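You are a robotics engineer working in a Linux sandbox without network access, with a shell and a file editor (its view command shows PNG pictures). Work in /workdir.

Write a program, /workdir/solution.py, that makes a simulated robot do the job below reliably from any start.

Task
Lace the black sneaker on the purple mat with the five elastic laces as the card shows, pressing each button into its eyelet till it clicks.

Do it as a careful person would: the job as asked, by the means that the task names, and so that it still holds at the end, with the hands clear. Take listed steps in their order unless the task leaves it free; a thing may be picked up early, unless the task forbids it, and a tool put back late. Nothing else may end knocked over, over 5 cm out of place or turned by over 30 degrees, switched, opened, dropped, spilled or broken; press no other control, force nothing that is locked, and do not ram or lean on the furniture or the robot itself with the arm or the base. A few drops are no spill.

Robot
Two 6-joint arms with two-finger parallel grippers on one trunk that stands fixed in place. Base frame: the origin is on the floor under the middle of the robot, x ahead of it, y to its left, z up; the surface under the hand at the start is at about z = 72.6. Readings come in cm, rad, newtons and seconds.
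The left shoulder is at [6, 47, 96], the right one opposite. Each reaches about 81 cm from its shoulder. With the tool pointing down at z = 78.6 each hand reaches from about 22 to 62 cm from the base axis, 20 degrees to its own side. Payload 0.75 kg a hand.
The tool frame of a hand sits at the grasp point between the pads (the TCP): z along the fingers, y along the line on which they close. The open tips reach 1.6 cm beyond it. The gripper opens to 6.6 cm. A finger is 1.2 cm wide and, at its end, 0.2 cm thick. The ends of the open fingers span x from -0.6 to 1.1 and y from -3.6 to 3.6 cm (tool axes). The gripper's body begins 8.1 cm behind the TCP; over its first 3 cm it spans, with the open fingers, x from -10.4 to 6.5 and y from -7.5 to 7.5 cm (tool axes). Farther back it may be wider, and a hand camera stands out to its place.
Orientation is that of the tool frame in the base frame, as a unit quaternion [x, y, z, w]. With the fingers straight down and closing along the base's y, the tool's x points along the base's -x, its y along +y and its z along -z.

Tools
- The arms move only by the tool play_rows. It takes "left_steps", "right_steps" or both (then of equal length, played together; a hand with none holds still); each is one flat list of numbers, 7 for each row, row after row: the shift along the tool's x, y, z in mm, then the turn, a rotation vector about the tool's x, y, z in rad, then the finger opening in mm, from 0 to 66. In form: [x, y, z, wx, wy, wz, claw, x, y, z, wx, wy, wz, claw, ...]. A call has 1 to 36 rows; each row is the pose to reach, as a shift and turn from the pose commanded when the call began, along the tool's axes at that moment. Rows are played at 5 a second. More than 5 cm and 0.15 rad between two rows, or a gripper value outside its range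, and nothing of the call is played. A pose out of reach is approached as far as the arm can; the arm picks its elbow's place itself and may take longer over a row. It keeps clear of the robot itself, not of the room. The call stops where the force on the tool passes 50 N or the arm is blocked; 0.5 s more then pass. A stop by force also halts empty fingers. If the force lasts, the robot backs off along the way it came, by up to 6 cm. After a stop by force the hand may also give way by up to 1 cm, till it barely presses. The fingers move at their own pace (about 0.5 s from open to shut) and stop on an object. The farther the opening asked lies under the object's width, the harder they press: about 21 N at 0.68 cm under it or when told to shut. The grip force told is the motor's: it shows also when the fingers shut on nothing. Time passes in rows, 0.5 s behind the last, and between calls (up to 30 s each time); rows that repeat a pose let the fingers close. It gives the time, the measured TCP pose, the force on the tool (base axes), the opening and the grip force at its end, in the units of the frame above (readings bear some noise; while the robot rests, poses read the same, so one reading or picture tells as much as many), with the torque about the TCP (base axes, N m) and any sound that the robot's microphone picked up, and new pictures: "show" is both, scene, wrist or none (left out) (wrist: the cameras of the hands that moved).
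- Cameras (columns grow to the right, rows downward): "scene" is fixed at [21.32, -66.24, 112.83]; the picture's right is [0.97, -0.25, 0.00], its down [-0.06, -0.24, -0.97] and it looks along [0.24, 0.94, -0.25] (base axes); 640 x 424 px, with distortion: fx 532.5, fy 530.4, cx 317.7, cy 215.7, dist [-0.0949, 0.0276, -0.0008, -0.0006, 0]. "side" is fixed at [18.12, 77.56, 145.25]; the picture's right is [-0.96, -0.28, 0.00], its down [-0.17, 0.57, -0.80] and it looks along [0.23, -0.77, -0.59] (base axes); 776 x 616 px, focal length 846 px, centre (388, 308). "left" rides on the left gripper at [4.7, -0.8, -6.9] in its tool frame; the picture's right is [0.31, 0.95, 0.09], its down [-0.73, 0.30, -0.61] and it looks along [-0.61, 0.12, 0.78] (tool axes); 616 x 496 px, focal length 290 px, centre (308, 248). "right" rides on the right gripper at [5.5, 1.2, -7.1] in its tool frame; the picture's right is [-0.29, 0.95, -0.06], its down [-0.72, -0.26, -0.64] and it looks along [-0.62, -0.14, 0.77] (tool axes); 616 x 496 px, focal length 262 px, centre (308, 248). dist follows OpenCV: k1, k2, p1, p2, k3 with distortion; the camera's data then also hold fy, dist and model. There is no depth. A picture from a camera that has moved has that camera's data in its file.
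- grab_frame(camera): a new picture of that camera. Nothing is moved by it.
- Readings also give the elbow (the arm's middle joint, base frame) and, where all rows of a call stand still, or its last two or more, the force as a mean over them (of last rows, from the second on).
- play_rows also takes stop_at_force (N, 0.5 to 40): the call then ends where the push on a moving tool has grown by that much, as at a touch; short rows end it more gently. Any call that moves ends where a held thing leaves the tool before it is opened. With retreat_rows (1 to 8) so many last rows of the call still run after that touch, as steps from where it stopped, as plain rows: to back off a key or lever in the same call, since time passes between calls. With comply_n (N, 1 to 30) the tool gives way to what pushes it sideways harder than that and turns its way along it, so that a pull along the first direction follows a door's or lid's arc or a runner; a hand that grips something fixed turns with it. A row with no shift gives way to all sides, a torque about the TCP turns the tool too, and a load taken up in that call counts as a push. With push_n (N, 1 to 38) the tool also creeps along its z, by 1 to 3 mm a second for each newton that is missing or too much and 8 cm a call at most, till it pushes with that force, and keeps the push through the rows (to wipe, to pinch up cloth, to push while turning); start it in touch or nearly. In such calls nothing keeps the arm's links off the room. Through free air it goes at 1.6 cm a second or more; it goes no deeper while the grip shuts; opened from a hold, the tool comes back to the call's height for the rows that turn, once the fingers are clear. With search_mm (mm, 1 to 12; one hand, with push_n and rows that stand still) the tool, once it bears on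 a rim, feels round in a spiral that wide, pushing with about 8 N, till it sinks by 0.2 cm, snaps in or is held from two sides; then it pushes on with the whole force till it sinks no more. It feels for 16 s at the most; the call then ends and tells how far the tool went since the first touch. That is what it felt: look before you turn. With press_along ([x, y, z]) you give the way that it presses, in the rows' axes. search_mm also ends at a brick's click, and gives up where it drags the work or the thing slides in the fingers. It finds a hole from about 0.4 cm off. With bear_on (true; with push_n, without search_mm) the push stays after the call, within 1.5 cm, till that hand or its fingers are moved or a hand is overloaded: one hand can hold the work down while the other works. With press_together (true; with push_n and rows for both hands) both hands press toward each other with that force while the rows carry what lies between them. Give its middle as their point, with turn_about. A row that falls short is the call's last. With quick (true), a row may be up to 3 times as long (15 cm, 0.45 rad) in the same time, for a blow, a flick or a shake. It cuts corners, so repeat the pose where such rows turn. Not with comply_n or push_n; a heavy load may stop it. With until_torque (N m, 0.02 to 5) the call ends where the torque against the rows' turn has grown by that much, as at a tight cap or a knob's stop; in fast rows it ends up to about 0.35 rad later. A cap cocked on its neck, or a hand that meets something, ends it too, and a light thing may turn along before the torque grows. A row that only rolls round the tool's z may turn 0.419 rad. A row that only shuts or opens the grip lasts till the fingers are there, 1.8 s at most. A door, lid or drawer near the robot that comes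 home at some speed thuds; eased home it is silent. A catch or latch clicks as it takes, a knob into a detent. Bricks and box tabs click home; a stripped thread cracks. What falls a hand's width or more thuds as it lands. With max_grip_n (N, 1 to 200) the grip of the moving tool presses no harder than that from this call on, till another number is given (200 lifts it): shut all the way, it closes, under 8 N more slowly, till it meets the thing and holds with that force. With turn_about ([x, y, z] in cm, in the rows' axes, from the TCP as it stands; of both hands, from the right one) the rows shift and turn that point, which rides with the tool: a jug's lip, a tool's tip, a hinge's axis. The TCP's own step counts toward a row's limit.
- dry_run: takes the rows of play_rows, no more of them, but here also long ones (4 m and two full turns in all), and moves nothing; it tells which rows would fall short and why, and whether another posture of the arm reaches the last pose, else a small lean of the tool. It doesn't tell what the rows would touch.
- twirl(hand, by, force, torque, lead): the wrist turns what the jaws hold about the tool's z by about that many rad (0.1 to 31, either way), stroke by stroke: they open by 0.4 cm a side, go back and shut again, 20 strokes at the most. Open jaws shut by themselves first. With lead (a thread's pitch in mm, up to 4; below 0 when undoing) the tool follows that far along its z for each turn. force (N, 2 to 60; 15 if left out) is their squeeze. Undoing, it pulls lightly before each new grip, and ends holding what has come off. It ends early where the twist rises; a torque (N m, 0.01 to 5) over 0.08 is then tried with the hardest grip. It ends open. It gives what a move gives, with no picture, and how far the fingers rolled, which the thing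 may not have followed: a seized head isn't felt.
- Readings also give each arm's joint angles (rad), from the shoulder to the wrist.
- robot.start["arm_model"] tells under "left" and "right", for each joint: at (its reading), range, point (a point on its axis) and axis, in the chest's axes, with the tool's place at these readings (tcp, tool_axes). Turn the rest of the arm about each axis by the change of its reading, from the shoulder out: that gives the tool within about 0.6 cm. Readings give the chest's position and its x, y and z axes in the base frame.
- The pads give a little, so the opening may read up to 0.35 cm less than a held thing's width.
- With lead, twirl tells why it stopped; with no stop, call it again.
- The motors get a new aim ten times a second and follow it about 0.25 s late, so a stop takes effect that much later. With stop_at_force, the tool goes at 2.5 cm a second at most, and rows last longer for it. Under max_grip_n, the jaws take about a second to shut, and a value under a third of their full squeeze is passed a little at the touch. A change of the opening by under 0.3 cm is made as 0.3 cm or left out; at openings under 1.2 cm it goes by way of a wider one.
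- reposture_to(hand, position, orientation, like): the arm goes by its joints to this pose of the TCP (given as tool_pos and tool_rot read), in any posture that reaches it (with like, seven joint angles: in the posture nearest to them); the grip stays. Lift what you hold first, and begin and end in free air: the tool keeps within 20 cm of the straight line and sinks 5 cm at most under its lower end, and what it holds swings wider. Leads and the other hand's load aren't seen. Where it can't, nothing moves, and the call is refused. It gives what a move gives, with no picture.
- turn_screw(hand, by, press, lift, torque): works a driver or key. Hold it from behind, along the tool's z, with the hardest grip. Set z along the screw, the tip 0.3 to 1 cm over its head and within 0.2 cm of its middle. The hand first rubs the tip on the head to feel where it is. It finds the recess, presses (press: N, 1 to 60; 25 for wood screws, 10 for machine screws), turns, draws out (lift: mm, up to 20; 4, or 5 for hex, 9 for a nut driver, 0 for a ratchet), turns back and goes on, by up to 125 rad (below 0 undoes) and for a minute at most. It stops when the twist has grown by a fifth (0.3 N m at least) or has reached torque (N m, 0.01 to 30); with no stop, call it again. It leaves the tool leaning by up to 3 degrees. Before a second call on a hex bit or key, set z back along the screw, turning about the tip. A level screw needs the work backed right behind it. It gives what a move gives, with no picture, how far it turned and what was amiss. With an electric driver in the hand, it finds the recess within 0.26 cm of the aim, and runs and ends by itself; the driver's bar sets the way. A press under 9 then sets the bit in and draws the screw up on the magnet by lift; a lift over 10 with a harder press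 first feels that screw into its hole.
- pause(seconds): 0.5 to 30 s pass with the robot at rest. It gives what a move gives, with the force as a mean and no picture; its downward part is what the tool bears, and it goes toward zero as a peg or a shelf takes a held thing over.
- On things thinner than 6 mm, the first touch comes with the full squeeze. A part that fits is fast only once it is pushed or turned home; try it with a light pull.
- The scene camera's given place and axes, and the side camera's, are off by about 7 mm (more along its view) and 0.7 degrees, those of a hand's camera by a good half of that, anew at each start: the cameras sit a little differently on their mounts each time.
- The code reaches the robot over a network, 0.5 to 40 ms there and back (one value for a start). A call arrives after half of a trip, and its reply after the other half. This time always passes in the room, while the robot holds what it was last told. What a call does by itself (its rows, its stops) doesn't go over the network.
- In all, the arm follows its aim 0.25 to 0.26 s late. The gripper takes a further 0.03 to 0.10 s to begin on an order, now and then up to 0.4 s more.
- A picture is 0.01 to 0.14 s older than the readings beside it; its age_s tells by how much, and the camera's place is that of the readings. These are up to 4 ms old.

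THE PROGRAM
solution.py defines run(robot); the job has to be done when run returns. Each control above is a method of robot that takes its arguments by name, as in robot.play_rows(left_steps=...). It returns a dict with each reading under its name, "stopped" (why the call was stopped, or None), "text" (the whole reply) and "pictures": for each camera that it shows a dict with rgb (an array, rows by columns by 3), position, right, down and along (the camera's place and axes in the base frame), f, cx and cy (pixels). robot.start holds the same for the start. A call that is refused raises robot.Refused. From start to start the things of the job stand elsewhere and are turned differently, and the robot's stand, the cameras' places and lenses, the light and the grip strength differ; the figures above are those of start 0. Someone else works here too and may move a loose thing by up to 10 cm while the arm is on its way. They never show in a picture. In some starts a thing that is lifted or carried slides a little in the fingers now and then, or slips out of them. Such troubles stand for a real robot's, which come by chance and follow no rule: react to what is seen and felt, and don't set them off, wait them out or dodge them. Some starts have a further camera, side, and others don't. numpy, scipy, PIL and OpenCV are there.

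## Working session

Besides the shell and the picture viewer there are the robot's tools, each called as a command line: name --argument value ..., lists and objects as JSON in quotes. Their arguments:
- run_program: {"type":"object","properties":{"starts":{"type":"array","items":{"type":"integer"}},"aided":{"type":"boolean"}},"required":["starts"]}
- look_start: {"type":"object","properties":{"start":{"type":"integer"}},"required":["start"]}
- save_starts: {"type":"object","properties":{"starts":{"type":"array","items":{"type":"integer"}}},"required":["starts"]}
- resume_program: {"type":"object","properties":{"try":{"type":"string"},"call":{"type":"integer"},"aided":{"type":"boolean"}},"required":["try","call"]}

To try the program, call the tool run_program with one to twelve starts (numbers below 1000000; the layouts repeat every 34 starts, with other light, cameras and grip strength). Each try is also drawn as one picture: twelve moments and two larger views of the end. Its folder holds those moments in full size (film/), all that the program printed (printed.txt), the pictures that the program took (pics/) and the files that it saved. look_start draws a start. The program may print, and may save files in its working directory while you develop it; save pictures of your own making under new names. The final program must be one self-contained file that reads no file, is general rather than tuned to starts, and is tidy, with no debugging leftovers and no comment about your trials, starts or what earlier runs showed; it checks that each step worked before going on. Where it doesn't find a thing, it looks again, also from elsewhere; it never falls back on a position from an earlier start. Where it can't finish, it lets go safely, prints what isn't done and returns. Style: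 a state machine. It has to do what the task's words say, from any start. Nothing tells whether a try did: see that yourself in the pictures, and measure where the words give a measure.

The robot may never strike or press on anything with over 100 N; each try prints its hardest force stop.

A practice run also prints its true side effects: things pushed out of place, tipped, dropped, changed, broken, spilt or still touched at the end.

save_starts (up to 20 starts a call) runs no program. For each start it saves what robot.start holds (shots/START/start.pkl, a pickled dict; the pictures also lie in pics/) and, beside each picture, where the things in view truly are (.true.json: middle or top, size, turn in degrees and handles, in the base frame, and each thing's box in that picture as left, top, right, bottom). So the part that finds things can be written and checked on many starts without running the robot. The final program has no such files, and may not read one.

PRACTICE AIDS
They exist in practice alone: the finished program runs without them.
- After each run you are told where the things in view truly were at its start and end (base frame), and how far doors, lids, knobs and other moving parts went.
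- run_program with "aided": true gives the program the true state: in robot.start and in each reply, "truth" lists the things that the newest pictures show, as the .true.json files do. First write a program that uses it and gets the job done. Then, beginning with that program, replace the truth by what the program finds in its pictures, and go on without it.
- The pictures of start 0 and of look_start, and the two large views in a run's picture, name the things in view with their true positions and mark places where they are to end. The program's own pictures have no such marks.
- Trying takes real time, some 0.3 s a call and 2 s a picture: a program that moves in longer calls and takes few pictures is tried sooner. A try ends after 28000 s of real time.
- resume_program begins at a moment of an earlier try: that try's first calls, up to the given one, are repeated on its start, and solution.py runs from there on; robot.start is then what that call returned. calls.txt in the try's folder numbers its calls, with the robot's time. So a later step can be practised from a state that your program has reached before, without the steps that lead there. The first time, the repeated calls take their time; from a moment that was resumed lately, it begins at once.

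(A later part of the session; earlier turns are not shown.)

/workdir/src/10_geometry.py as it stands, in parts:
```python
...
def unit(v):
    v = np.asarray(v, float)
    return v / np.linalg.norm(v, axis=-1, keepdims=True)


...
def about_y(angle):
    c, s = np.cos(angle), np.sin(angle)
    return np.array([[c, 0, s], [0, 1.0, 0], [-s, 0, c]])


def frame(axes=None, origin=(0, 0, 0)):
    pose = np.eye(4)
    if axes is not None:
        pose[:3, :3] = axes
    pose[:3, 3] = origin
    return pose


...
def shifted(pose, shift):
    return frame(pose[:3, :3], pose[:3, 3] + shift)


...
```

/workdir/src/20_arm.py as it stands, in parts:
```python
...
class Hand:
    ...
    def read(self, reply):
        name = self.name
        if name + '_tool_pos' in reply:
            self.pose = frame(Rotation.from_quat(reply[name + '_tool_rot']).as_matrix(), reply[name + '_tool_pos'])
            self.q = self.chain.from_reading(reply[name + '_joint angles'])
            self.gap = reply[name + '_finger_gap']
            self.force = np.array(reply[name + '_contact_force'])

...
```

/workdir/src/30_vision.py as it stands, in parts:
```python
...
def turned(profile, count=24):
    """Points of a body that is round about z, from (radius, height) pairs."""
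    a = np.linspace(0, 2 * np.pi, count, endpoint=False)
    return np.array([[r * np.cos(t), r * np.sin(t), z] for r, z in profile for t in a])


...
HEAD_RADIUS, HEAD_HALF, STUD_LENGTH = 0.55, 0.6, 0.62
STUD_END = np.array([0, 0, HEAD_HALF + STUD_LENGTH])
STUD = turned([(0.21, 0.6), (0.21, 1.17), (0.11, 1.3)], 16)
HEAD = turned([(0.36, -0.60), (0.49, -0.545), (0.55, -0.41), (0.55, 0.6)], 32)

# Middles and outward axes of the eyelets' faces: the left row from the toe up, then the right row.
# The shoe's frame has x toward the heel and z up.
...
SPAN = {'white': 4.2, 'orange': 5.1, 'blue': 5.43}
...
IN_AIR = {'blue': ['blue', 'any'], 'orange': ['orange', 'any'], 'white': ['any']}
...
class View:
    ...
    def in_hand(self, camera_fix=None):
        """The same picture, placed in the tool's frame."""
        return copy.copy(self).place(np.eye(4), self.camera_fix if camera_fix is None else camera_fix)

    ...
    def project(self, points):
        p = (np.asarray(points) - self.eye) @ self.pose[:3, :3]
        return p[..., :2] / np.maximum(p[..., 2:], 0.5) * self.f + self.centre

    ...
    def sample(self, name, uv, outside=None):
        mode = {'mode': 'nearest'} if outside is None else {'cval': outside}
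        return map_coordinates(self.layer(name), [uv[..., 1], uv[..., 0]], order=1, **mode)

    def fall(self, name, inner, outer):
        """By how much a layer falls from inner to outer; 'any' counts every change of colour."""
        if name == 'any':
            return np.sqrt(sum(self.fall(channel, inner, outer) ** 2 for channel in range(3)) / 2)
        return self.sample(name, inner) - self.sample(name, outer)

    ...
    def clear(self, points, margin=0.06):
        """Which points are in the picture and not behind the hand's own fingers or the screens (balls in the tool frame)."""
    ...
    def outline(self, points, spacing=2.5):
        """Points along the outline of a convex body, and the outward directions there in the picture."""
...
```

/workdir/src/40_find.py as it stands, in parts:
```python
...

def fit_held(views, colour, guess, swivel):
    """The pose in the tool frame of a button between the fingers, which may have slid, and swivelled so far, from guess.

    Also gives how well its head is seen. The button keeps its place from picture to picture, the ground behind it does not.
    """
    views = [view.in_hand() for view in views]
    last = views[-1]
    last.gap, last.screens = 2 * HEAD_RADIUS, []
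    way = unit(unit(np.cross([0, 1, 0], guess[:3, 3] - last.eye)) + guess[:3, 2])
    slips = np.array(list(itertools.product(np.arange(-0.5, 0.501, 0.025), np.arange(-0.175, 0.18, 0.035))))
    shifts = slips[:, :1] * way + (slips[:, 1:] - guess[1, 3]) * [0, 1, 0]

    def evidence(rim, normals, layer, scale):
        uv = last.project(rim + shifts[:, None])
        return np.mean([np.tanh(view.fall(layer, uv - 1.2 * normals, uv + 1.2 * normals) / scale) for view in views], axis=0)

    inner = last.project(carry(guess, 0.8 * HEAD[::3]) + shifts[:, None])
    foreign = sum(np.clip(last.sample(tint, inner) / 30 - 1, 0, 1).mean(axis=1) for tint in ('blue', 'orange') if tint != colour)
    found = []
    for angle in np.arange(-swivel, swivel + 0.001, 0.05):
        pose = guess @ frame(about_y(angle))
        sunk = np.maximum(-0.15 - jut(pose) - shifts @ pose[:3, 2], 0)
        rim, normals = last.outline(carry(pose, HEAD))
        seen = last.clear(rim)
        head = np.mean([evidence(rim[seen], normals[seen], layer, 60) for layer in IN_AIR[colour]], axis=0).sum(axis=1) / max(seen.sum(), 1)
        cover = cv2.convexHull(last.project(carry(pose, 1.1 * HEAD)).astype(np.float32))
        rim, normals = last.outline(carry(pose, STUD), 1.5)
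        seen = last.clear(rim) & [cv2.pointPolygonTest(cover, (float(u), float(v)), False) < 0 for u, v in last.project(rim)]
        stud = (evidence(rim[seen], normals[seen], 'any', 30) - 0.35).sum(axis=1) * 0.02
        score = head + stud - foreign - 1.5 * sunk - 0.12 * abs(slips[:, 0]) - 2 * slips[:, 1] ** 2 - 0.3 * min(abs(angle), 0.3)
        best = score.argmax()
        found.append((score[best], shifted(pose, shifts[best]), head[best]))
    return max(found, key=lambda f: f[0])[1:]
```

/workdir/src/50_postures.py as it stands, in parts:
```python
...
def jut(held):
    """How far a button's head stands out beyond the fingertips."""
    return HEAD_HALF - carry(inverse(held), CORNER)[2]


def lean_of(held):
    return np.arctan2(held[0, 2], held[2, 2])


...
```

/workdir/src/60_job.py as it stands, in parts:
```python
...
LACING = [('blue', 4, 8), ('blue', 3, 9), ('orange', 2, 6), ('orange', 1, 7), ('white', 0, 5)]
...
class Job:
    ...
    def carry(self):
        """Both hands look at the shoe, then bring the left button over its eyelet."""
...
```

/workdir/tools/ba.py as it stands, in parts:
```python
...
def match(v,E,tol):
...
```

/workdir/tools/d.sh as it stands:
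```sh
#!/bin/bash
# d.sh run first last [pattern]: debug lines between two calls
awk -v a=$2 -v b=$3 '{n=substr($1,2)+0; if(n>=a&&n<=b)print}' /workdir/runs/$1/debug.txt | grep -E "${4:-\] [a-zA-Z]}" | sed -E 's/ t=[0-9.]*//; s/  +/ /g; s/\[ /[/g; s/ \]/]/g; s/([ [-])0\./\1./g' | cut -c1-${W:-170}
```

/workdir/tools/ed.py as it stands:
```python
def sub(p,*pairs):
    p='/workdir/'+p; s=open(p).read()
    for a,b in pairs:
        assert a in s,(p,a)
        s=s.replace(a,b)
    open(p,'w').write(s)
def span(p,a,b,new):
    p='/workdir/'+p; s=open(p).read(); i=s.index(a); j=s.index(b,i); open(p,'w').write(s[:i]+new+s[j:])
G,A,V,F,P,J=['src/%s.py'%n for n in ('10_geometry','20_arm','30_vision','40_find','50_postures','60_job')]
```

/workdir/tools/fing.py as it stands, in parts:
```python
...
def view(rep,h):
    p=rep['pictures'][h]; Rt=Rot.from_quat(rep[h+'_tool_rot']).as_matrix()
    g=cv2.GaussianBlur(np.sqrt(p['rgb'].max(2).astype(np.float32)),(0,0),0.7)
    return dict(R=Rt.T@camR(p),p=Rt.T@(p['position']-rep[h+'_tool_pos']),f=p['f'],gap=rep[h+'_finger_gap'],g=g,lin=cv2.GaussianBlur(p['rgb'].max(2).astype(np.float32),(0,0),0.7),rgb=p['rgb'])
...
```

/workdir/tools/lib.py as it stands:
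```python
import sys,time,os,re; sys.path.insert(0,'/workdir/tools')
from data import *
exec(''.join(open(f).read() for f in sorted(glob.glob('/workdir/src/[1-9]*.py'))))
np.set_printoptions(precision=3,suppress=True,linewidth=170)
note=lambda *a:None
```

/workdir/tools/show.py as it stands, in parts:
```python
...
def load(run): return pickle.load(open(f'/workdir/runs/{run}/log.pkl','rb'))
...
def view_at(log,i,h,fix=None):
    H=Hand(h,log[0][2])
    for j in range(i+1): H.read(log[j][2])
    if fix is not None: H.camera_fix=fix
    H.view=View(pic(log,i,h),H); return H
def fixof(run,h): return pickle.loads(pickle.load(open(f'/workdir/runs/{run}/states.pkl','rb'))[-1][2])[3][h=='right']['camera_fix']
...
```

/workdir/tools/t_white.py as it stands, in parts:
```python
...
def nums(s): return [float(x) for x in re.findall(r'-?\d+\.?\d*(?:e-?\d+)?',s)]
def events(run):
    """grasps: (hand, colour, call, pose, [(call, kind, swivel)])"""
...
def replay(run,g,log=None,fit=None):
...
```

View /workdir/view/a.png

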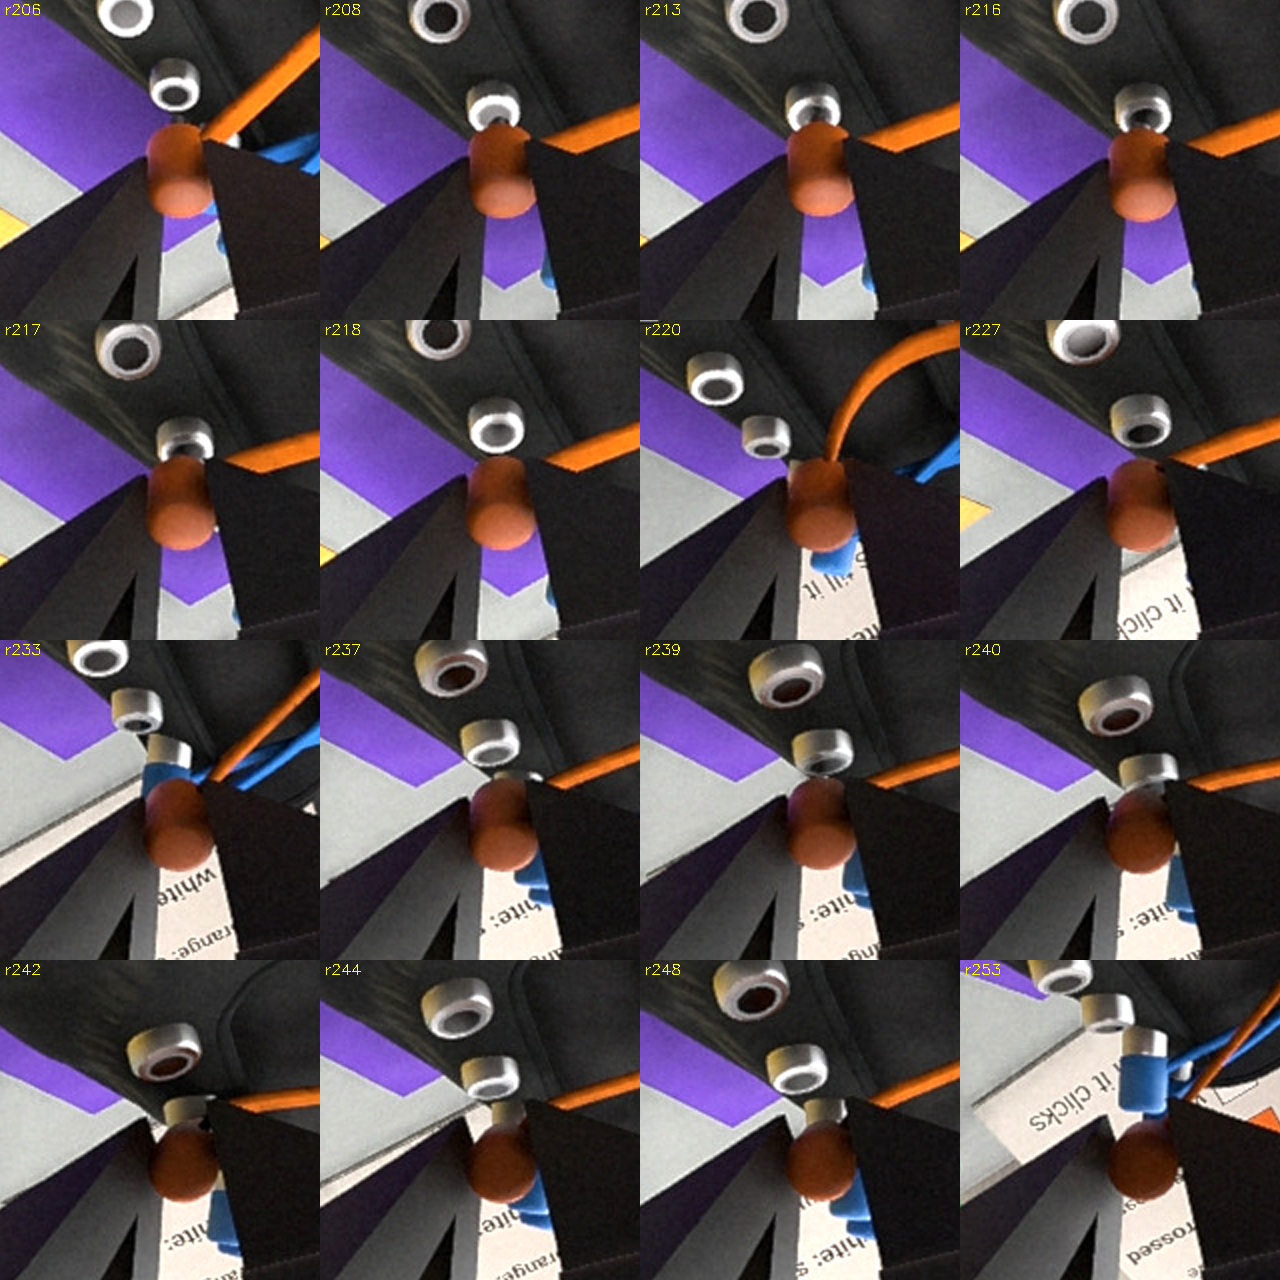

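```bash
cd /workdir && cat > tools/t_land.py <<'E'
import sys; args=sys.argv[1:]; __name__='x'
exec(open('/workdir/tools/t_white.py').read())
TOP=turned([(0.50,-0.535)],32)
def land(views,colour,guess,leans):
    views=[v.in_hand() for v in views]; last=views[-1]; last.gap,last.screens=2*HEAD_RADIUS,[]
    way=unit(np.cross([0,1,0],guess[:3,3]-last.eye)); way=unit(way+about_y(0.38)[:,2])
    slips=np.array(list(itertools.product(np.arange(-0.5,0.501,0.025),np.arange(-0.175,0.18,0.035))))
    shifts=slips[:,:1]*way+(slips[:,1:]-guess[1,3])*[0,1,0]
    def ev(rim,normals,layer,scale,w=1.2):
        uv=last.project(rim+shifts[:,None]); return np.array([np.tanh(v.fall(layer,uv-w*normals,uv+w*normals)/scale) for v in views])
    R=[]
    for a in leans:
        pose=frame(about_y(a),guess[:3,3])
        rim,normals=last.outline(carry(pose,HEAD)); seen=last.clear(rim)
        head=np.mean([ev(rim[seen],normals[seen],l,60).mean(0) for l in IN_AIR[colour]],axis=0).sum(1)/max(seen.sum(),1)
        cover=cv2.convexHull(last.project(carry(pose,1.1*HEAD)).astype(np.float32))
        rim,normals=last.outline(carry(pose,STUD),1.5)
        seen=last.clear(rim)&[cv2.pointPolygonTest(cover,(float(u),float(v)),False)<0 for u,v in last.project(rim)]
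        E=ev(rim[seen],normals[seen],'any',30); stud=(E.mean(0)-0.35).sum(1)*0.02
        cover=cv2.convexHull(last.project(carry(pose,HEAD)).astype(np.float32))
        rim,normals=last.outline(carry(pose,TOP),1.5)
        seen=last.clear(rim)&[cv2.pointPolygonTest(cover,(float(u),float(v)),True)>3 for u,v in last.project(rim)]
        top=ev(rim[seen],normals[seen],'any',30,1.5).mean(0).sum(1)/max(seen.sum(),1)
        sc=head+stud-0.12*abs(slips[:,0])-2*slips[:,1]**2; b=sc.argmax(); b0=(sc-stud).argmax()
        R.append([head[b],stud[b],top[b],head[b0],top[b0]])
    return np.array(R).T
if args:
  leans=np.radians(np.arange(-30,61,6)); np.set_printoptions(precision=2)
  print('      ',np.degrees(leans))
  for a in args:
    run,h,colour,calls=a.split(':'); log=load(run); fix=fixof(run,h)
    R=land([view_at(log,int(n),h,fix).view for n in calls.split(',')],colour,frame(None,[0.35,0,1.2]),leans)
    print(a)
    for n,r in zip(('head','stud','top','head0','top0'),R): print(f'{n:6}',' '.join(f'{100*x:4.0f}' for x in r))
E
python3 tools/t_land.py 037_start219:right:orange:206,207,208 037_start219:right:orange:218,219 037_start219:right:orange:220,232,233 037_start219:right:orange:244,245,246 035_start208:right:white:227,228,229 035_start208:right:white:250,251,252; sed -n 138,236p src/30_vision.py
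```

```text
       [-30. -24. -18. -12.  -6.   0.   6.  12.  18.  24.  30.  36.  42.  48.  54.  60.]
037_start219:right:orange:206,207,208
head     42   44   43   43   45   58   65   66   64   65   65   66   67   65   57   45
stud      0    0    0    0    0    0    0    0    4    3    8   12   11   13   16   18
top      59   41   27   21   19   19   22   37   67   88   76   57   40   27   33    0
head0    42   44   43   43   45   58   65   66   64   65   65   66   67   65   58   44
top0     59   41   27   21   19   19   22   37   67   88   76   57   40   27   31    0
037_start219:right:orange:218,219
head     42   44   44   44   48   59   63   61   57   59   59   60   62   60   52   46
stud      0    0    0    0    0    0    0    0    3    4    6   12   16   18   20   19
top      62   48   33   27   24   28   44   75   68   54   52   48   44   49   57    0
head0    42   44   44   44   48   59   63   61   57   59   59   60   62   60   53   46
top0     62   48   33   27   24   28   44   75   68   55   48   46   43   48   56    0
037_start219:right:orange:220,232,233
head     35   37   38   39   44   53   56   55   51   50   52   53   55   55   48   43
stud      0    0    0    0    0    0    0    0    2    5    5    3    2    2    2    4
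top      44   31   22   23   21   23   24   50   57   41   33   33   35   37   49    0
head0    35   37   38   39   44   53   56   55   51   52   52   53   55   55   49   43
top0     44   31   22   23   21   23   24   50   52   41   33   33   35   37   46    0
037_start219:right:orange:244,245,246
head     44   46   47   45   38   39   39   41   41   44   43   39   36   35   35   37
stud      0    0    0    0    0    0    0    0    4    7    6    8   10   13   14   14
top      56   39   26   25   25   23   20   16   13   14   14   16   26   46   73    0
head0    44   46   47   45   38   39   39   41   41   44   43   39   37   36   36   39
top0     56   39   26   25   25   23   20   16   13   14   14   16   29   54   83    0
035_start208:right:white:227,228,229
head     43   44   44   44   47   52   61   64   62   64   65   64   61   55   47   50
stud      0    0    0    0    0    0    0   -2    3    7    6    7    7    8    9    7
top      31   13   13   13   12   13   27   51   81   97   97   79   67   43    0   49
head0    43   44   44   44   47   52   61   64   62   64   65   65   61   55   47   50
top0     31   13   13   13   12   13   27   51   81   97   97   79   67   50    0   49
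035_start208:right:white:250,251,252
head     28   30   30   32   35   37   41   43   43   45   38   47   50   54   53   49
stud      0    0    0    0    0    0    0   -0   -0    1    9    9   13   16   19   19
top      14   12   13   14   18   14   15   18   19   24   18   66   96   99    0   99
head0    28   30   30   32   35   37   41   41   42   45   45   48   51   54   53   50
top0     14   12   13   14   18   14   15   17   19   24   32   65   96   99    0   99
    def outline(self, points, spacing=2.5):
        """Points along the outline of a convex body, and the outward directions there in the picture."""
        uv = self.project(points)
        hull = cv2.convexHull(uv.astype(np.float32), returnPoints=False).ravel()
        hull = np.r_[hull, hull[0]]
        edges = np.diff(uv[hull], axis=0)
        run = np.r_[0, np.cumsum(np.linalg.norm(edges, axis=1) + 1e-9)]
        count = int(np.clip(run[-1] / spacing, 12, 160))
        at = (np.arange(count) + 0.5) / count * run[-1]
        k = np.searchsorted(run, at) - 1
        part = ((at - run[k]) / np.diff(run)[k])[:, None]
        depth = self.depth(points)[:, None]
        part = part * depth[hull[k]] / (part * depth[hull[k]] + (1 - part) * depth[hull[k + 1]])
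        rim = points[hull[k]] + part * (points[hull[k + 1]] - points[hull[k]])
        normals = unit(edges[k][:, ::-1] * [1, -1] + 1e-9)
        return rim, normals * np.sign(((self.project(rim) - uv.mean(axis=0)) * normals).sum(axis=1))[:, None]

    def edges(self, name, uv, normals, reach):
        """Along each normal, where the layer falls most steeply, and by how much."""
        along = np.arange(-reach - 1, reach + 1.01, 0.25)
        line = uv[:, None] + along[:, None] * normals[:, None]
        fall = self.fall(name, line[:, :-8], line[:, 8:])
        best = fall.argmax(axis=1)
        k = np.clip(best, 1, fall.shape[1] - 2)
        a, b, c = (fall[np.arange(len(uv)), k + i] for i in (-1, 0, 1))
        place = along[k + 4] + 0.125 * np.clip((a - c) / np.minimum(a - 2 * b + c, -1e-6), -1, 1)
        return place, np.where(best == k, b, 0.0)


class Fit:
    """A pose fitted to outlines, with its information matrix and how well each part was seen."""

    def __init__(self, pose, information, support, counts):
        self.pose, self.information, self.support, self.counts = pose, information, support, counts


def fit_outlines(parts, guess, sigma, reaches, expected=None, mask=None):
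    """Move a rigid body till its outlines lie on the edges in the pictures.

    parts: (view, layer, points of a convex part in the body's frame); sigma: how far the body may
    lie from expected, along and about its own axes; mask(view, points): which points can be seen.
    """
    pose, expected = guess, guess if expected is None else expected
    prior = np.diag(1 / np.asarray(sigma, float) ** 2)
    for reach in reaches:
        information, support, counts = prior.copy(), [], []
        error = inverse(pose) @ expected
        pull = prior @ np.r_[error[:3, 3], spin_of(error[:3, :3])]
        for view, layer, points in parts:
            rim, normals = view.outline(carry(pose, points))
            seen = view.clear(rim) if mask is None else mask(view, rim)
            rim, normals = rim[seen], normals[seen]
            counts.append(len(rim))
            if len(rim) < 4:
                support.append(0.0)
                continue
            uv = view.project(rim)
            place, fall = view.edges(layer, uv, normals, reach)
            good = fall > np.clip(0.25 * np.percentile(fall, 75), 4, 14)
            weight = good / (1 + (place / (0.3 * reach)) ** 2) / 0.6 ** 2
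            support.append(float(np.mean(good & (abs(place) < 1.0))))
            slope = np.column_stack([((view.project(rim + 0.01 * axis) - uv) * normals).sum(axis=1) / 0.01
                                     for axis in pose[:3, :3].T])
            jac = np.hstack([slope, np.cross(carry(inverse(pose), rim), slope)])
            information += (jac.T * weight) @ jac
            pull += (jac.T * weight) @ place
        step = np.linalg.solve(information, pull)
        pose = pose @ frame(spin(step[3:]), step[:3])
    return Fit(pose, information, np.array(support), np.array(counts))


def find_camera_fix(views):
    """From pictures of the open fingers: how the camera truly sits on the hand, and how well that fits."""
    views = [view.in_hand(np.eye(4)) for view in views]
    eye = views[0].eye
    start = frame(None, eye)
    parts = [(view, 'dark', finger_corners(view.gap, side, 3.2) - eye) for view in views for side in (-1, 1)]
    axes = axes_along([TIP_X, 0, TIP_Z] - eye)
    ticks = np.arange(-1.3, 1.31, 0.1)
    across = np.array(list(itertools.product(ticks, ticks))) @ axes[:, :2].T
    found = []
    for depth in np.arange(-2.0, 2.01, 0.2):
        total = np.zeros(len(across))
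        for view, layer, points in parts:
            rim, normals = view.outline(points + eye + depth * axes[:, 2], 5.0)
            keep = rim[:, 2] - depth * axes[2, 2] > TIP_Z - 2.4
            uv = view.project(rim[keep] + across[:, None])
            fall = view.fall(layer, uv - 2.5 * normals[keep], uv + 2.5 * normals[keep])
            total += np.tanh(fall / 50).mean(axis=1)
        found.append((total.max(), shifted(start, depth * axes[:, 2] + across[total.argmax()])))
    fits = []
    for _, pose in sorted(found, key=lambda f: -f[0])[:6]:
        def near_tip(view, points, lift=pose[2, 3] - eye[2]):
            return view.inside(points) & (points[..., 2] - lift > TIP_Z - 2.4)
        fits.append(fit_outlines(parts, pose, [0.6] * 3 + [0.007] * 3, (4, 3, 2, 2, 2), start, near_tip))
    fit = max(fits, key=lambda f: f.support.mean())
    return inverse(fit.pose @ inverse(start)), min(fit.support[0::2].max(), fit.support[1::2].max())
```

```bash
cd /workdir && cat > tools/t_top.py <<'E'
import sys; runs=sys.argv[1:]; sys.argv=sys.argv[:1]
exec(open('/workdir/tools/t_land.py').read())
leans=np.radians(np.arange(3,49,3)); out=[]
for run in [os.path.basename(d) for b in runs for d in sorted(glob.glob(f'/workdir/runs/{b}*'))]:
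    log=load(run); H={'left':[],'right':[]}; clicks=0
    for l in open(f'/workdir/runs/{run}/debug.txt').read().split('\n'):
        m=re.match(r'\[(\d+) t=[\d.]+\] +(.*)',l)
        if not m: continue
        n,t=int(m[1]),m[2]; w=t.split()
        if w[0]=='held': H[w[1]].append((n,nums(t)))
        if w[0]=='shoe' and w[1] in H: h=w[1]
        if w[0].startswith('push'): tip=nums(t)[1:4]
        if w[0]=='CLICK':
            colour=LACING[clicks//2][0]; clicks+=1
            if w[2]=='stamp': continue
            fix=fixof(run,h); v=H[h][-1][1]
            R=land([view_at(log,c,h,fix).view for c,_ in H[h][-3:]],colour,frame(None,v[1:4]),leans)
            out.append((run,n,h,colour,int(w[1]),int(w[2]),v[4],tip,R))
pickle.dump(out,open(f'/tmp/top_{runs[0]}.pkl','wb'))
E
(python3 tools/t_top.py 032 033 & python3 tools/t_top.py 035 037; wait); cat > /tmp/t.py <<'E'
import pickle,numpy as np
D=pickle.load(open('/tmp/top_032.pkl','rb'))+pickle.load(open('/tmp/top_035.pkl','rb')); L=np.arange(3,49,3)
def peak(r):
    w=np.maximum(r-0.85*r.max(),0); return (w*L).sum()/w.sum()
for col in('blue','orange','white'):
  for h in('left','right'):
    A=np.array([(d[6],peak(d[8][4]),d[8][4].max(),np.median(d[8][4]),d[7][0]) for d in D if d[3]==col and d[2]==h])
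    x=np.radians(A[:,0]-A[:,1]); k=np.polyfit(x,A[:,4],1)
    print(col,h,len(A),'tracker %.1f±%.1f top %.1f±%.1f diff sd %.1f peak %.2f (min %.2f) median %.2f'%(A[:,0].mean(),A[:,0].std(),A[:,1].mean(),A[:,1].std(),np.degrees(x.std()),A[:,2].mean(),A[:,2].min(),A[:,3].mean()),'click x %.2f±%.2f slope %.2f r %.2f'%(A[:,4].mean(),A[:,4].std(),k[0],np.corrcoef(x,A[:,4])[0,1]))
for d in D:
    p=peak(d[8][4])
    if abs(p-d[6])>8: print(d[0],d[1],d[2],d[3],d[5],'tr',d[6],'top %.0f'%p,'%.2f'%d[8][4].max(),d[7])
E
python3 /tmp/t.py
```

```text
blue left 96 tracker 24.0±3.7 top 27.9±4.8 diff sd 3.3 peak 0.82 (min 0.50) median 0.50 click x -0.01±0.05 slope -0.09 r -0.10
blue right 89 tracker 26.5±4.2 top 29.7±4.0 diff sd 2.1 peak 0.95 (min 0.87) median 0.52 click x -0.02±0.08 slope -0.31 r -0.15
orange left 93 tracker 25.1±3.2 top 28.6±2.5 diff sd 2.2 peak 0.94 (min 0.76) median 0.56 click x 0.02±0.08 slope 0.47 r 0.23
orange right 92 tracker 24.5±3.0 top 28.2±2.4 diff sd 1.8 peak 0.88 (min 0.67) median 0.36 click x -0.00±0.07 slope 0.32 r 0.15
white left 45 tracker 24.8±3.9 top 27.9±3.8 diff sd 2.0 peak 0.96 (min 0.76) median 0.55 click x 0.02±0.12 slope 1.05 r 0.31
white right 44 tracker 23.2±2.4 top 27.6±2.2 diff sd 1.4 peak 0.97 (min 0.92) median 0.54 click x 0.10±0.07 slope -0.20 r -0.07
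032_start116 39 left blue 0 tr 18.684 top 6 0.69 [-0.07, 0.01, 0.76]
032_start130 35 left blue 0 tr 21.79 top 30 0.69 [-0.02, -0.05, 0.45]
032_start148 104 left blue 1 tr 21.228 top 30 0.88 [-0.02, -0.03, 0.67]
033_start118 45 right blue 0 tr 20.55 top 29 0.98 [-0.21, 0.19, 0.78]
033_start171 90 left blue 0 tr 22.539 top 32 0.85 [-0.09, 0.02, 0.78]
035_start207 74 right blue 1 tr 30.058 top 40 0.97 [0.3, -0.13, 0.53]
037_start224 38 left blue 0 tr 15.768 top 7 0.57 [-0.08, 0.02, 0.82]
```

```bash
cd /workdir && cp src/40_find.py /tmp/40_old.py; cat > /tmp/e.py <<'E'
exec(open('/workdir/tools/ed.py').read())
sub(V,("""(0.55, 0.6)], 32)
""","""(0.55, 0.6)], 32)
TOP = turned([(0.475, -0.553)], 32)
"""))
s=open('/workdir/'+F).read(); i=s.index("    def evidence(rim, normals, layer, scale):")
open('/workdir/'+F,'w').write(s[:i].rstrip()+'''
    inner = last.project(carry(guess, 0.8 * HEAD[::3]) + shifts[:, None])
    foreign = sum(np.clip(last.sample(tint, inner) / 30 - 1, 0, 1).mean(axis=1) for tint in ('blue', 'orange') if tint != colour)

    def evidence(rim, normals, layer, scale):
        uv = last.project(rim + shifts[:, None])
        return np.mean([np.tanh(view.fall(layer, uv - 1.2 * normals, uv + 1.2 * normals) / scale) for view in views], axis=0)

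    def detail(pose, points, side):
        """The evidence for a part's outline inside (side 1) or outside (side -1) that of the head."""
        cover = cv2.convexHull(last.project(carry(pose, HEAD)).astype(np.float32))
        rim, normals = last.outline(carry(pose, points), 1.5)
        depths = np.array([cv2.pointPolygonTest(cover, (float(u), float(v)), True) for u, v in last.project(rim)])
        seen = last.clear(rim) & (side * (depths - 0.5) > 2.5)
        return evidence(rim[seen], normals[seen], 'any', 30)

    found = []
    for angle in np.arange(-swivel, swivel + 0.001, 0.05):
        pose = guess @ frame(about_y(angle))
        rim, normals = last.outline(carry(pose, HEAD))
        seen = last.clear(rim)
        head = np.mean([evidence(rim[seen], normals[seen], layer, 60) for layer in IN_AIR[colour]], axis=0).sum(axis=1) / max(seen.sum(), 1)
        details = (detail(pose, STUD, -1) - 0.35).sum(axis=1) + (detail(pose, TOP, 1) - 0.5).sum(axis=1) * (0.8 if swivel else 0.3)
        sunk = np.maximum(-0.15 - jut(pose) - shifts @ pose[:3, 2], 0)
        doubt = foreign + 1.5 * sunk + 0.12 * abs(slips[:, 0]) + 2 * slips[:, 1] ** 2 + 0.3 * min(abs(angle), 0.3)
        score = head + 0.02 * details - doubt
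        best = score.argmax()
        found.append((score[best], shifted(pose, shifts[best]), head[best]))
    return max(found, key=lambda f: f[0])[1:]


''')
E
python3 /tmp/e.py
cat > tools/t_white2.py <<'E'
import sys; runs=sys.argv[1:]; __name__='x'
exec(open('/workdir/tools/t_white.py').read())
new=fit_held
src=open('/tmp/40_old.py').read(); exec(src[src.index('def fit_held'):]); old=fit_held
D=[]
for run in [os.path.basename(d) for b in runs for d in sorted(glob.glob(f'/workdir/runs/{b}*'))]:
    log=load(run)
    for g in events(run):
        A,B=replay(run,g,log,old),replay(run,g,log,new)
        D.append((run,*g[:3],[(a[0],a[1],a[2],b[2],a[3],b[3]) for a,b in zip(A,B)]))
pickle.dump(D,open(f'/tmp/held_{runs[0]}.pkl','wb'))
E
cat > tools/t_white3.py <<'E'
exec(open('/workdir/tools/lib.py').read())
D=sum([pickle.load(open(f,'rb')) for f in glob.glob('/tmp/held_*.pkl')],[])
for col in SPAN:
  for h in('left','right'):
    X=np.array([[*(carry(e[3],STUD_END)-carry(e[2],STUD_END)),np.degrees(lean_of(e[3])-lean_of(e[2])),jut(e[3])-jut(e[2]),e[5]-e[4]] for d in D if d[1]==h and d[2]==col for e in d[4] if e[1]=='push2'])
    N=[[np.std([jut(e[k]) for e in d[4] if e[1] in('push2','push6','push10')][:3]) for k in(2,3)] for d in D if d[1]==h and d[2]==col and any(e[1]=='push10' for e in d[4])]
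    print(col,h,X.mean(0),X.std(0),np.mean(N,axis=0))
for d in D:
    E=[e for e in d[4] if e[1]!='held' and np.linalg.norm(carry(e[3],STUD_END)-carry(e[2],STUD_END))>0.11]
    if E: print(*d[:4],' '.join(f'{e[0]}:{jut(e[2]):.2f}>{jut(e[3]):.2f}/{np.degrees(lean_of(e[2])):.0f}>{np.degrees(lean_of(e[3])):.0f}' for e in E[:3]),len(E))
E
(timeout 570 python3 tools/t_white2.py 035 032 &  timeout 570 python3 tools/t_white2.py 037 033; wait); python3 tools/t_white3.py
```

```text
white left [-0.003  0.001 -0.008  0.151 -0.009  0.002] [0.053 0.017 0.037 1.647 0.051 0.02 ] [0.012 0.012]
white right [-0.002  0.001 -0.006  0.108 -0.007  0.001] [0.037 0.01  0.022 1.24  0.028 0.013] [0.017 0.012]
orange left [ 0.002  0.001 -0.001  0.112 -0.001 -0.   ] [0.035 0.012 0.021 1.921 0.015 0.017] [0.014 0.014]
orange right [ 0.     0.001 -0.004  0.136 -0.004 -0.002] [0.03  0.015 0.019 1.648 0.014 0.014] [0.013 0.013]
blue left [ 0.015 -0.002 -0.011  0.919 -0.007  0.003] [0.037 0.015 0.022 1.989 0.015 0.014] [0.013 0.012]
blue right [ 0.005  0.    -0.002  0.226 -0.001  0.   ] [0.032 0.012 0.022 1.816 0.014 0.011] [0.011 0.011]Traceback (most recent call last):
  File "/workdir/tools/t_white3.py", line 9, in <module>
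    E=[e for e in d[4] if e[1]!='held' and np.linalg.norm(carry(e[3],STUD_END)-carry(e[2],STUD_END))>0.11]
                  ~^^^
IndexError: tuple index out of range
```

```bash
cd /workdir && ls /tmp/held_*; sed -i "s#/tmp/held_\*.pkl#/tmp/held_03[57].pkl#" tools/t_white3.py; python3 tools/t_white3.py | tail -n +7;  python3 tools/t_white.py 037_start219:185:208,218,219,220,233,244,245,246,253,258 035_start208:208:229,241,250,251,252
```

```text
/tmp/held_017_start35.pkl
/tmp/held_017_start36.pkl
/tmp/held_017_start38.pkl
/tmp/held_017_start41.pkl
/tmp/held_017_start45.pkl
/tmp/held_017_start63.pkl
/tmp/held_035.pkl
/tmp/held_037.pkl
037_start215 right blue 20 92:0.12>0.10/28>34 93:0.14>0.13/28>34 94:0.14>0.10/28>34 9
037_start217 left orange 189 217:0.34>0.38/27>22 218:0.34>0.38/27>22 219:0.34>0.38/27>22 6
037_start219 right blue 20 69:-0.25>-0.31/22>28 70:-0.27>-0.31/22>28 71:-0.25>-0.31/22>28 4
037_start223 right blue 112 174:-0.30>-0.11/30>30 1
037_start223 left white 309 335:0.03>-0.34/34>31 340:0.03>-0.34/34>31 341:0.06>-0.34/34>31 10
033_start118 left orange 128 146:0.33>0.30/21>27 147:0.33>0.28/21>27 148:0.33>0.28/21>27 5
033_start120 right blue 69 97:0.09>0.14/38>30 98:0.14>0.16/38>30 99:0.14>0.16/38>30 3
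033_start121 left blue 59 93:0.30>0.27/21>27 94:0.30>0.25/21>27 95:0.27>0.22/21>27 4
033_start123 right white 269 312:0.57>0.18/30>30 313:0.59>0.18/30>30 314:0.52>0.18/30>30 3
033_start171 left blue 66 87:0.49>0.49/23>28 88:0.51>0.49/23>28 89:0.51>0.49/23>28 4
035_start208 left orange 106 126:0.35>0.31/20>26 127:0.35>0.34/20>26 128:0.35>0.31/20>26 4
035_start208 right white 208 248:0.24>0.04/27>24 1
032_start115 left blue 70 93:0.34>0.38/31>25 94:0.34>0.36/31>25 95:0.34>0.38/31>25 5
032_start137 left orange 109 132:0.22>0.25/33>27 133:0.22>0.25/33>27 134:0.18>0.23/33>27 7
032_start139 left blue 11 31:0.19>0.14/21>27 32:0.22>0.19/21>27 33:0.19>0.17/21>27 4
```

View /workdir/view/a.png

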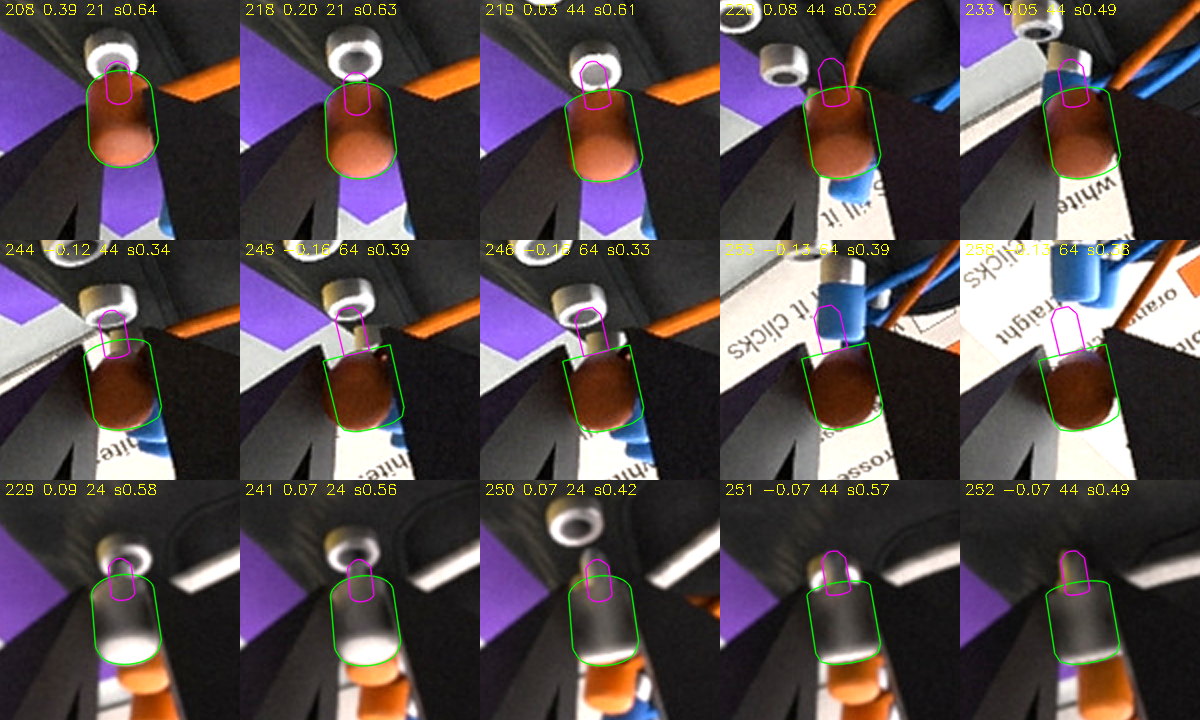

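```bash
cd /workdir && python3 tools/t_white.py 037_start223:309:309,321,322,323,324,325,330,333,334,335,340,345 033_start123:269:269,272,274,299,300,301,302,303,304,305,306,307,308,309,310,312; W=150 tools/d.sh 037_start223 320 372 '\] [a-zA-Z]|held' | grep -v touch | head -70
```

```text
[320] held left .95 [.39 . 1.23] 28.169 [.96 . 2.3] .31
[320] identify left 4 [.09 -.43 -.45 -.02 .02 -.03] [0, 1, 2, 3, 4, 5, 6, 8, 9] [] 2.83 4.79
[320] held right .95 [.44 .04 1.27] 20.723 [.87 .04 2.41] .855
[320] identify right 4 [-.11 1.19 1.28 -. .02 .05] [0, 1, 2, 5, 7, 8, 9] [] 2.805 3.28
[320] swing 5.165 5.165 5.165
[321] held left .95 [.39 . 1.23] 31.034 [1.02 . 2.27] .437
[321] follow left [.04 .05 .07 . .01 .01] [0, 1, 2, 4, 5, 7] [] 2.268 3.984
[321] held right .95 [.44 .04 1.27] 23.588 [.93 .04 2.39] .833
[321] follow right [-.14 -.07 .01 . .02 .01] [1, 2, 5, 7, 9] [] 2.075 3.445
[321] swing 4.788 4.788 4.788
[322] held left .95 [.39 . 1.23] 31.034 [1.02 . 2.27] .527
[322] follow left [-.01 -.01 .03 . -.02 .01] [0, 1, 2, 3, 5] [] 1.908 3.838
[322] held right .95 [.42 .04 1.25] 23.588 [.91 .04 2.37] .823
[322] follow right [.11 -.09 -.01 -. .01 -.] [5, 7, 8, 9] [0] 1.359 2.891
[322] carry [. -2. 4.] [-1.14 .87 1.13 .69 .66 -1.16] [.49 .81 1.18 .66 1.42 .15] 3.326
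[322] STATE press
[323] held left .95 [.4 . 1.25] 31.034 [1.03 . 2.29] .66
[324] held left .95 [.39 . 1.23] 31.034 [1.02 . 2.27] .71
[327] push2 [-.07 -.03 -.02] [.8 -5. 5.1] .147 .664
[328] push6 [.04 -. .12] [-7.1 12.8 9.9] .147 .574
[329] push10 [.02 -.02 .15] [-5.1 6. 13.8] .147 .598
[330] push14 [-.13 -.08 .25] [-2.2 -1.5 16.2] .172 .593
[331] push18 [-.07 -.12 .34] [-1.8 2.1 20.5] .123 .584
[332] push22 [-.1 -.08 .46] [-4.4 7.4 22.6] .099 .549
[333] push26 [-.09 -.06 .5] [-5.4 8.1 26.6] .099 .568
[334] push30 [-.07 -.07 .58] [-5.2 3.9 29.3] .05 .549
[335] push34 [.04 .06 .96] [-2.4 -5.3 28.8] -.193 .403
[336] lift 1 .156 [1.2 .6 -9.3]
[337] lift 2.5 .125 [2.2 -.9 -11.]
[338] lift 4 .125 [3.4 -4.7 -11.1]
[339] lift 5 .133 [4.2 -4.1 -11.9]
[340] push2 [-.05 .34 .48] [-1.9 2.2 5.9] -.193 .368
[341] push6 [-.05 .34 .5] [-5.7 9.8 9.8] -.169 .343
[342] push10 [-.06 .34 .51] [-5.4 8.6 13.9] -.169 .349
[343] push14 [-.05 .31 .55] [-3.8 -3.4 19.4] -.169 .337
[344] push18 [-.05 .3 .56] [-4.6 5.7 21.7] -.193 .366
[345] push22 [-.06 .31 .56] [-1.7 -4.4 24.1] -.193 .353
[346] push26 [-.06 .34 .66] [-3.7 -1.2 25.8] -.047 .357
[347] push30 [-.07 .36 .7] [-4.6 7.1 28.4] -.071 .339
[348] push34 [-.05 .41 .93] [-6.6 7.3 32.] -.071 .272
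[349] push38 [-.1 .41 1.01] [-2.1 -4.9 36.2] -.071 .262
[350] push42 [-.08 .45 1.07] [-3.1 -.8 39.7] -.071 .218
[350] STATE stamp
[353] over [.19 -.27 -1.08] [.28 .07 -.93]
[354] over [.15 .12 -.95] [.38 .1 -.92]
[355] over [-.01 .07 -.49] [.52 .19 -.73]
[362] stamp2 [.32 .01 -.27] [-4. 8.1 5.] [-. -.04 -.02]
[363] stamp4 [.3 -.07 -.28] [-7. 11.6 8.4] [.03 -.05 -.01]
[364] stamp8 [.28 -.1 -.27] [-6.5 8.4 11.3] [-.01 -.06 .]
[365] stamp14 [.29 -.11 -.24] [-4. -1.3 17.] [-.02 -.07 .]
[366] stamp20 [.27 -.06 -.18] [-5.8 3.2 21.4] [.02 -.06 .]
[367] stamp24 [.46 .17 -.05] [-6.4 4. 23.7] [-.16 -.19 -.07]
[368] SETBACK the button does not click
[368] STATE recover
[368] STATE stamp
[369] over [-.22 -.01 -1.15] [.17 .01 -.81]
[370] over [.01 .2 -.91] [.21 .03 -.77]
[371] over [.07 .06 -.51] [.2 .01 -.75]
```

View /workdir/view/a.png

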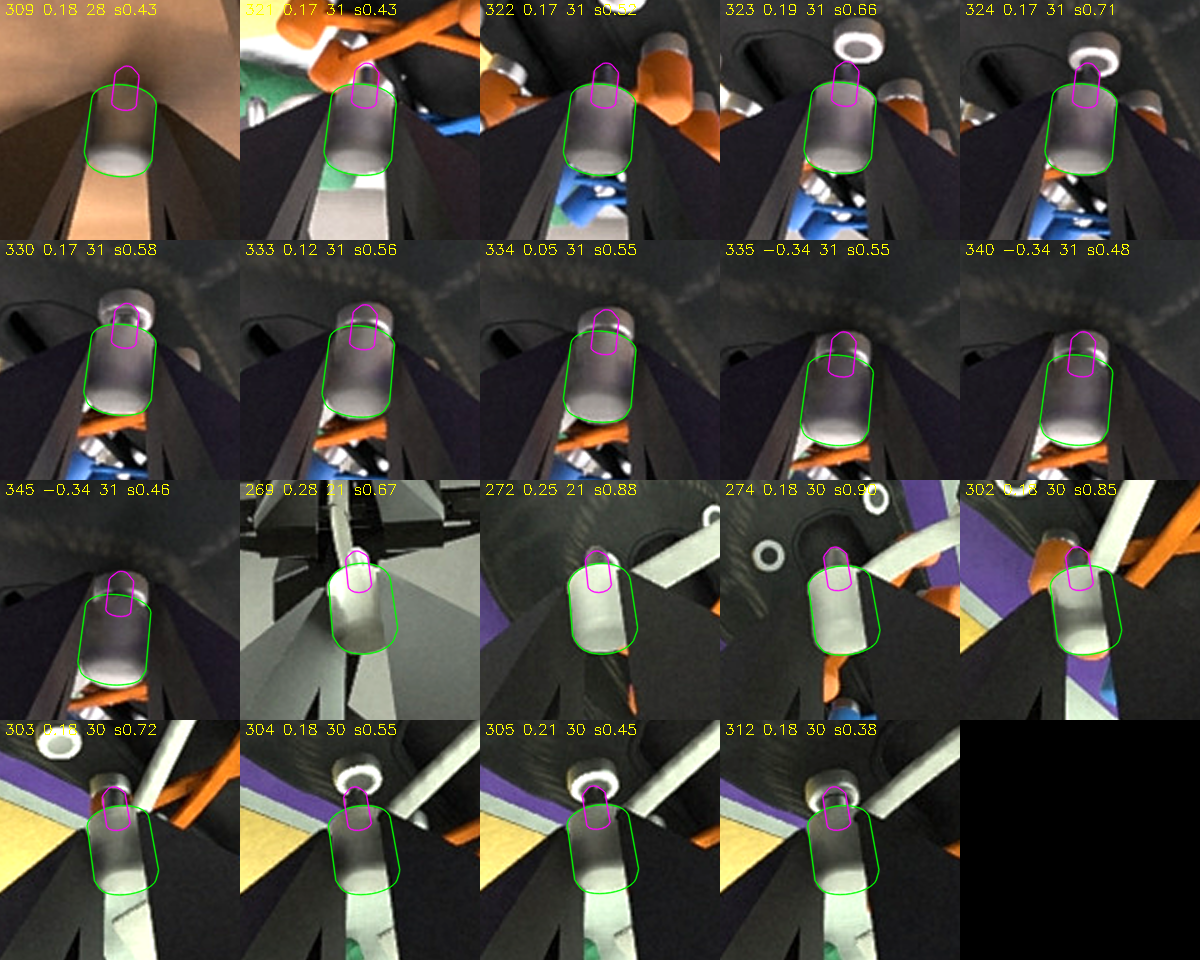

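```bash
cd /workdir && cat > /tmp/e.py <<'E'
exec(open('/workdir/tools/ed.py').read())
sub(F,("""        details = (detail(pose, STUD, -1) - 0.35).sum(axis=1) + (detail(pose, TOP, 1) - 0.5).sum(axis=1) * (0.8 if swivel else 0.3)
""","""        stud, top = (detail(pose, STUD, -1) - 0.4).sum(axis=1), (detail(pose, TOP, 1) - 0.45).sum(axis=1)
"""),("head + 0.02 * details - doubt","head + 0.012 * stud + (0.024 if swivel else 0.006) * top - doubt"))
E
python3 /tmp/e.py; python3 tools/t_white.py 037_start219:185:208,218,219,220,233,244,245,246,253,258 035_start208:208:229,241,250,251,252; (timeout 540 python3 tools/t_white2.py 035 032 &  timeout 540 python3 tools/t_white2.py 037 033; wait); python3 tools/t_white3.py
```

```text
white left [-0.007  0.004 -0.004 -0.101 -0.007  0.005] [0.045 0.018 0.028 1.856 0.033 0.015] [0.012 0.012]
white right [-0.013  0.001 -0.002 -0.432 -0.004  0.001] [0.047 0.011 0.025 1.879 0.03  0.017] [0.017 0.017]
orange left [-0.007  0.002  0.004 -0.393  0.002  0.003] [0.035 0.016 0.024 1.967 0.017 0.017] [0.014 0.013]
orange right [-0.018  0.     0.003 -0.764 -0.     0.001] [0.079 0.015 0.043 4.226 0.027 0.018] [0.013 0.012]
blue left [ 0.006  0.001 -0.007  0.459 -0.005  0.006] [0.036 0.019 0.023 1.973 0.017 0.013] [0.013 0.011]
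blue right [-0.001  0.001  0.001 -0.075  0.     0.002] [0.034 0.012 0.024 1.943 0.015 0.014] [0.011 0.01 ]
037_start217 left orange 189 217:0.34>0.38/27>22 218:0.34>0.38/27>22 219:0.34>0.38/27>22 6
037_start219 right orange 185 238:0.08>0.26/44>12 239:0.08>0.26/44>12 240:0.00>0.23/44>12 5
037_start223 right blue 112 174:-0.30>-0.11/30>30 1
037_start223 left orange 250 281:0.06>0.23/25>25 1
037_start223 left white 309 335:0.03>-0.20/34>31 340:0.03>-0.20/34>31 341:0.06>-0.17/34>31 7
033_start118 right orange 184 213:0.02>0.11/27>13 214:0.09>0.18/27>13 215:0.04>0.13/27>13 7
033_start120 right blue 69 97:0.09>0.14/38>30 98:0.14>0.16/38>30 99:0.14>0.16/38>30 3
033_start121 left blue 59 93:0.30>0.27/21>27 94:0.30>0.25/21>27 95:0.27>0.22/21>27 4
033_start121 right orange 188 238:0.26>0.31/30>15 239:0.28>0.31/30>15 240:0.26>0.31/30>15 4
033_start122 right orange 216 247:0.22>0.22/33>27 248:0.20>0.22/33>27 249:0.20>0.22/33>27 6
033_start123 right white 269 314:0.52>0.18/30>30 1
033_start171 left blue 66 87:0.49>0.49/23>28 88:0.51>0.49/23>28 89:0.51>0.49/23>28 4
035_start208 right white 208 248:0.24>0.04/27>24 1
035_start210 right blue 73 122:0.06>0.08/41>36 123:0.08>0.10/41>36 2
032_start115 left blue 70 93:0.34>0.38/31>25 94:0.34>0.36/31>25 95:0.34>0.38/31>25 5
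032_start137 left orange 109 132:0.22>0.29/33>24 133:0.22>0.29/33>24 134:0.18>0.24/33>24 7
032_start141 right white 304 332:0.46>0.48/19>10 333:0.46>0.51/19>10 334:0.46>0.51/19>10 5
032_start148 right orange 198 232:0.23>0.32/24>9 233:0.18>0.27/24>9 234:0.23>0.32/24>9 6
```

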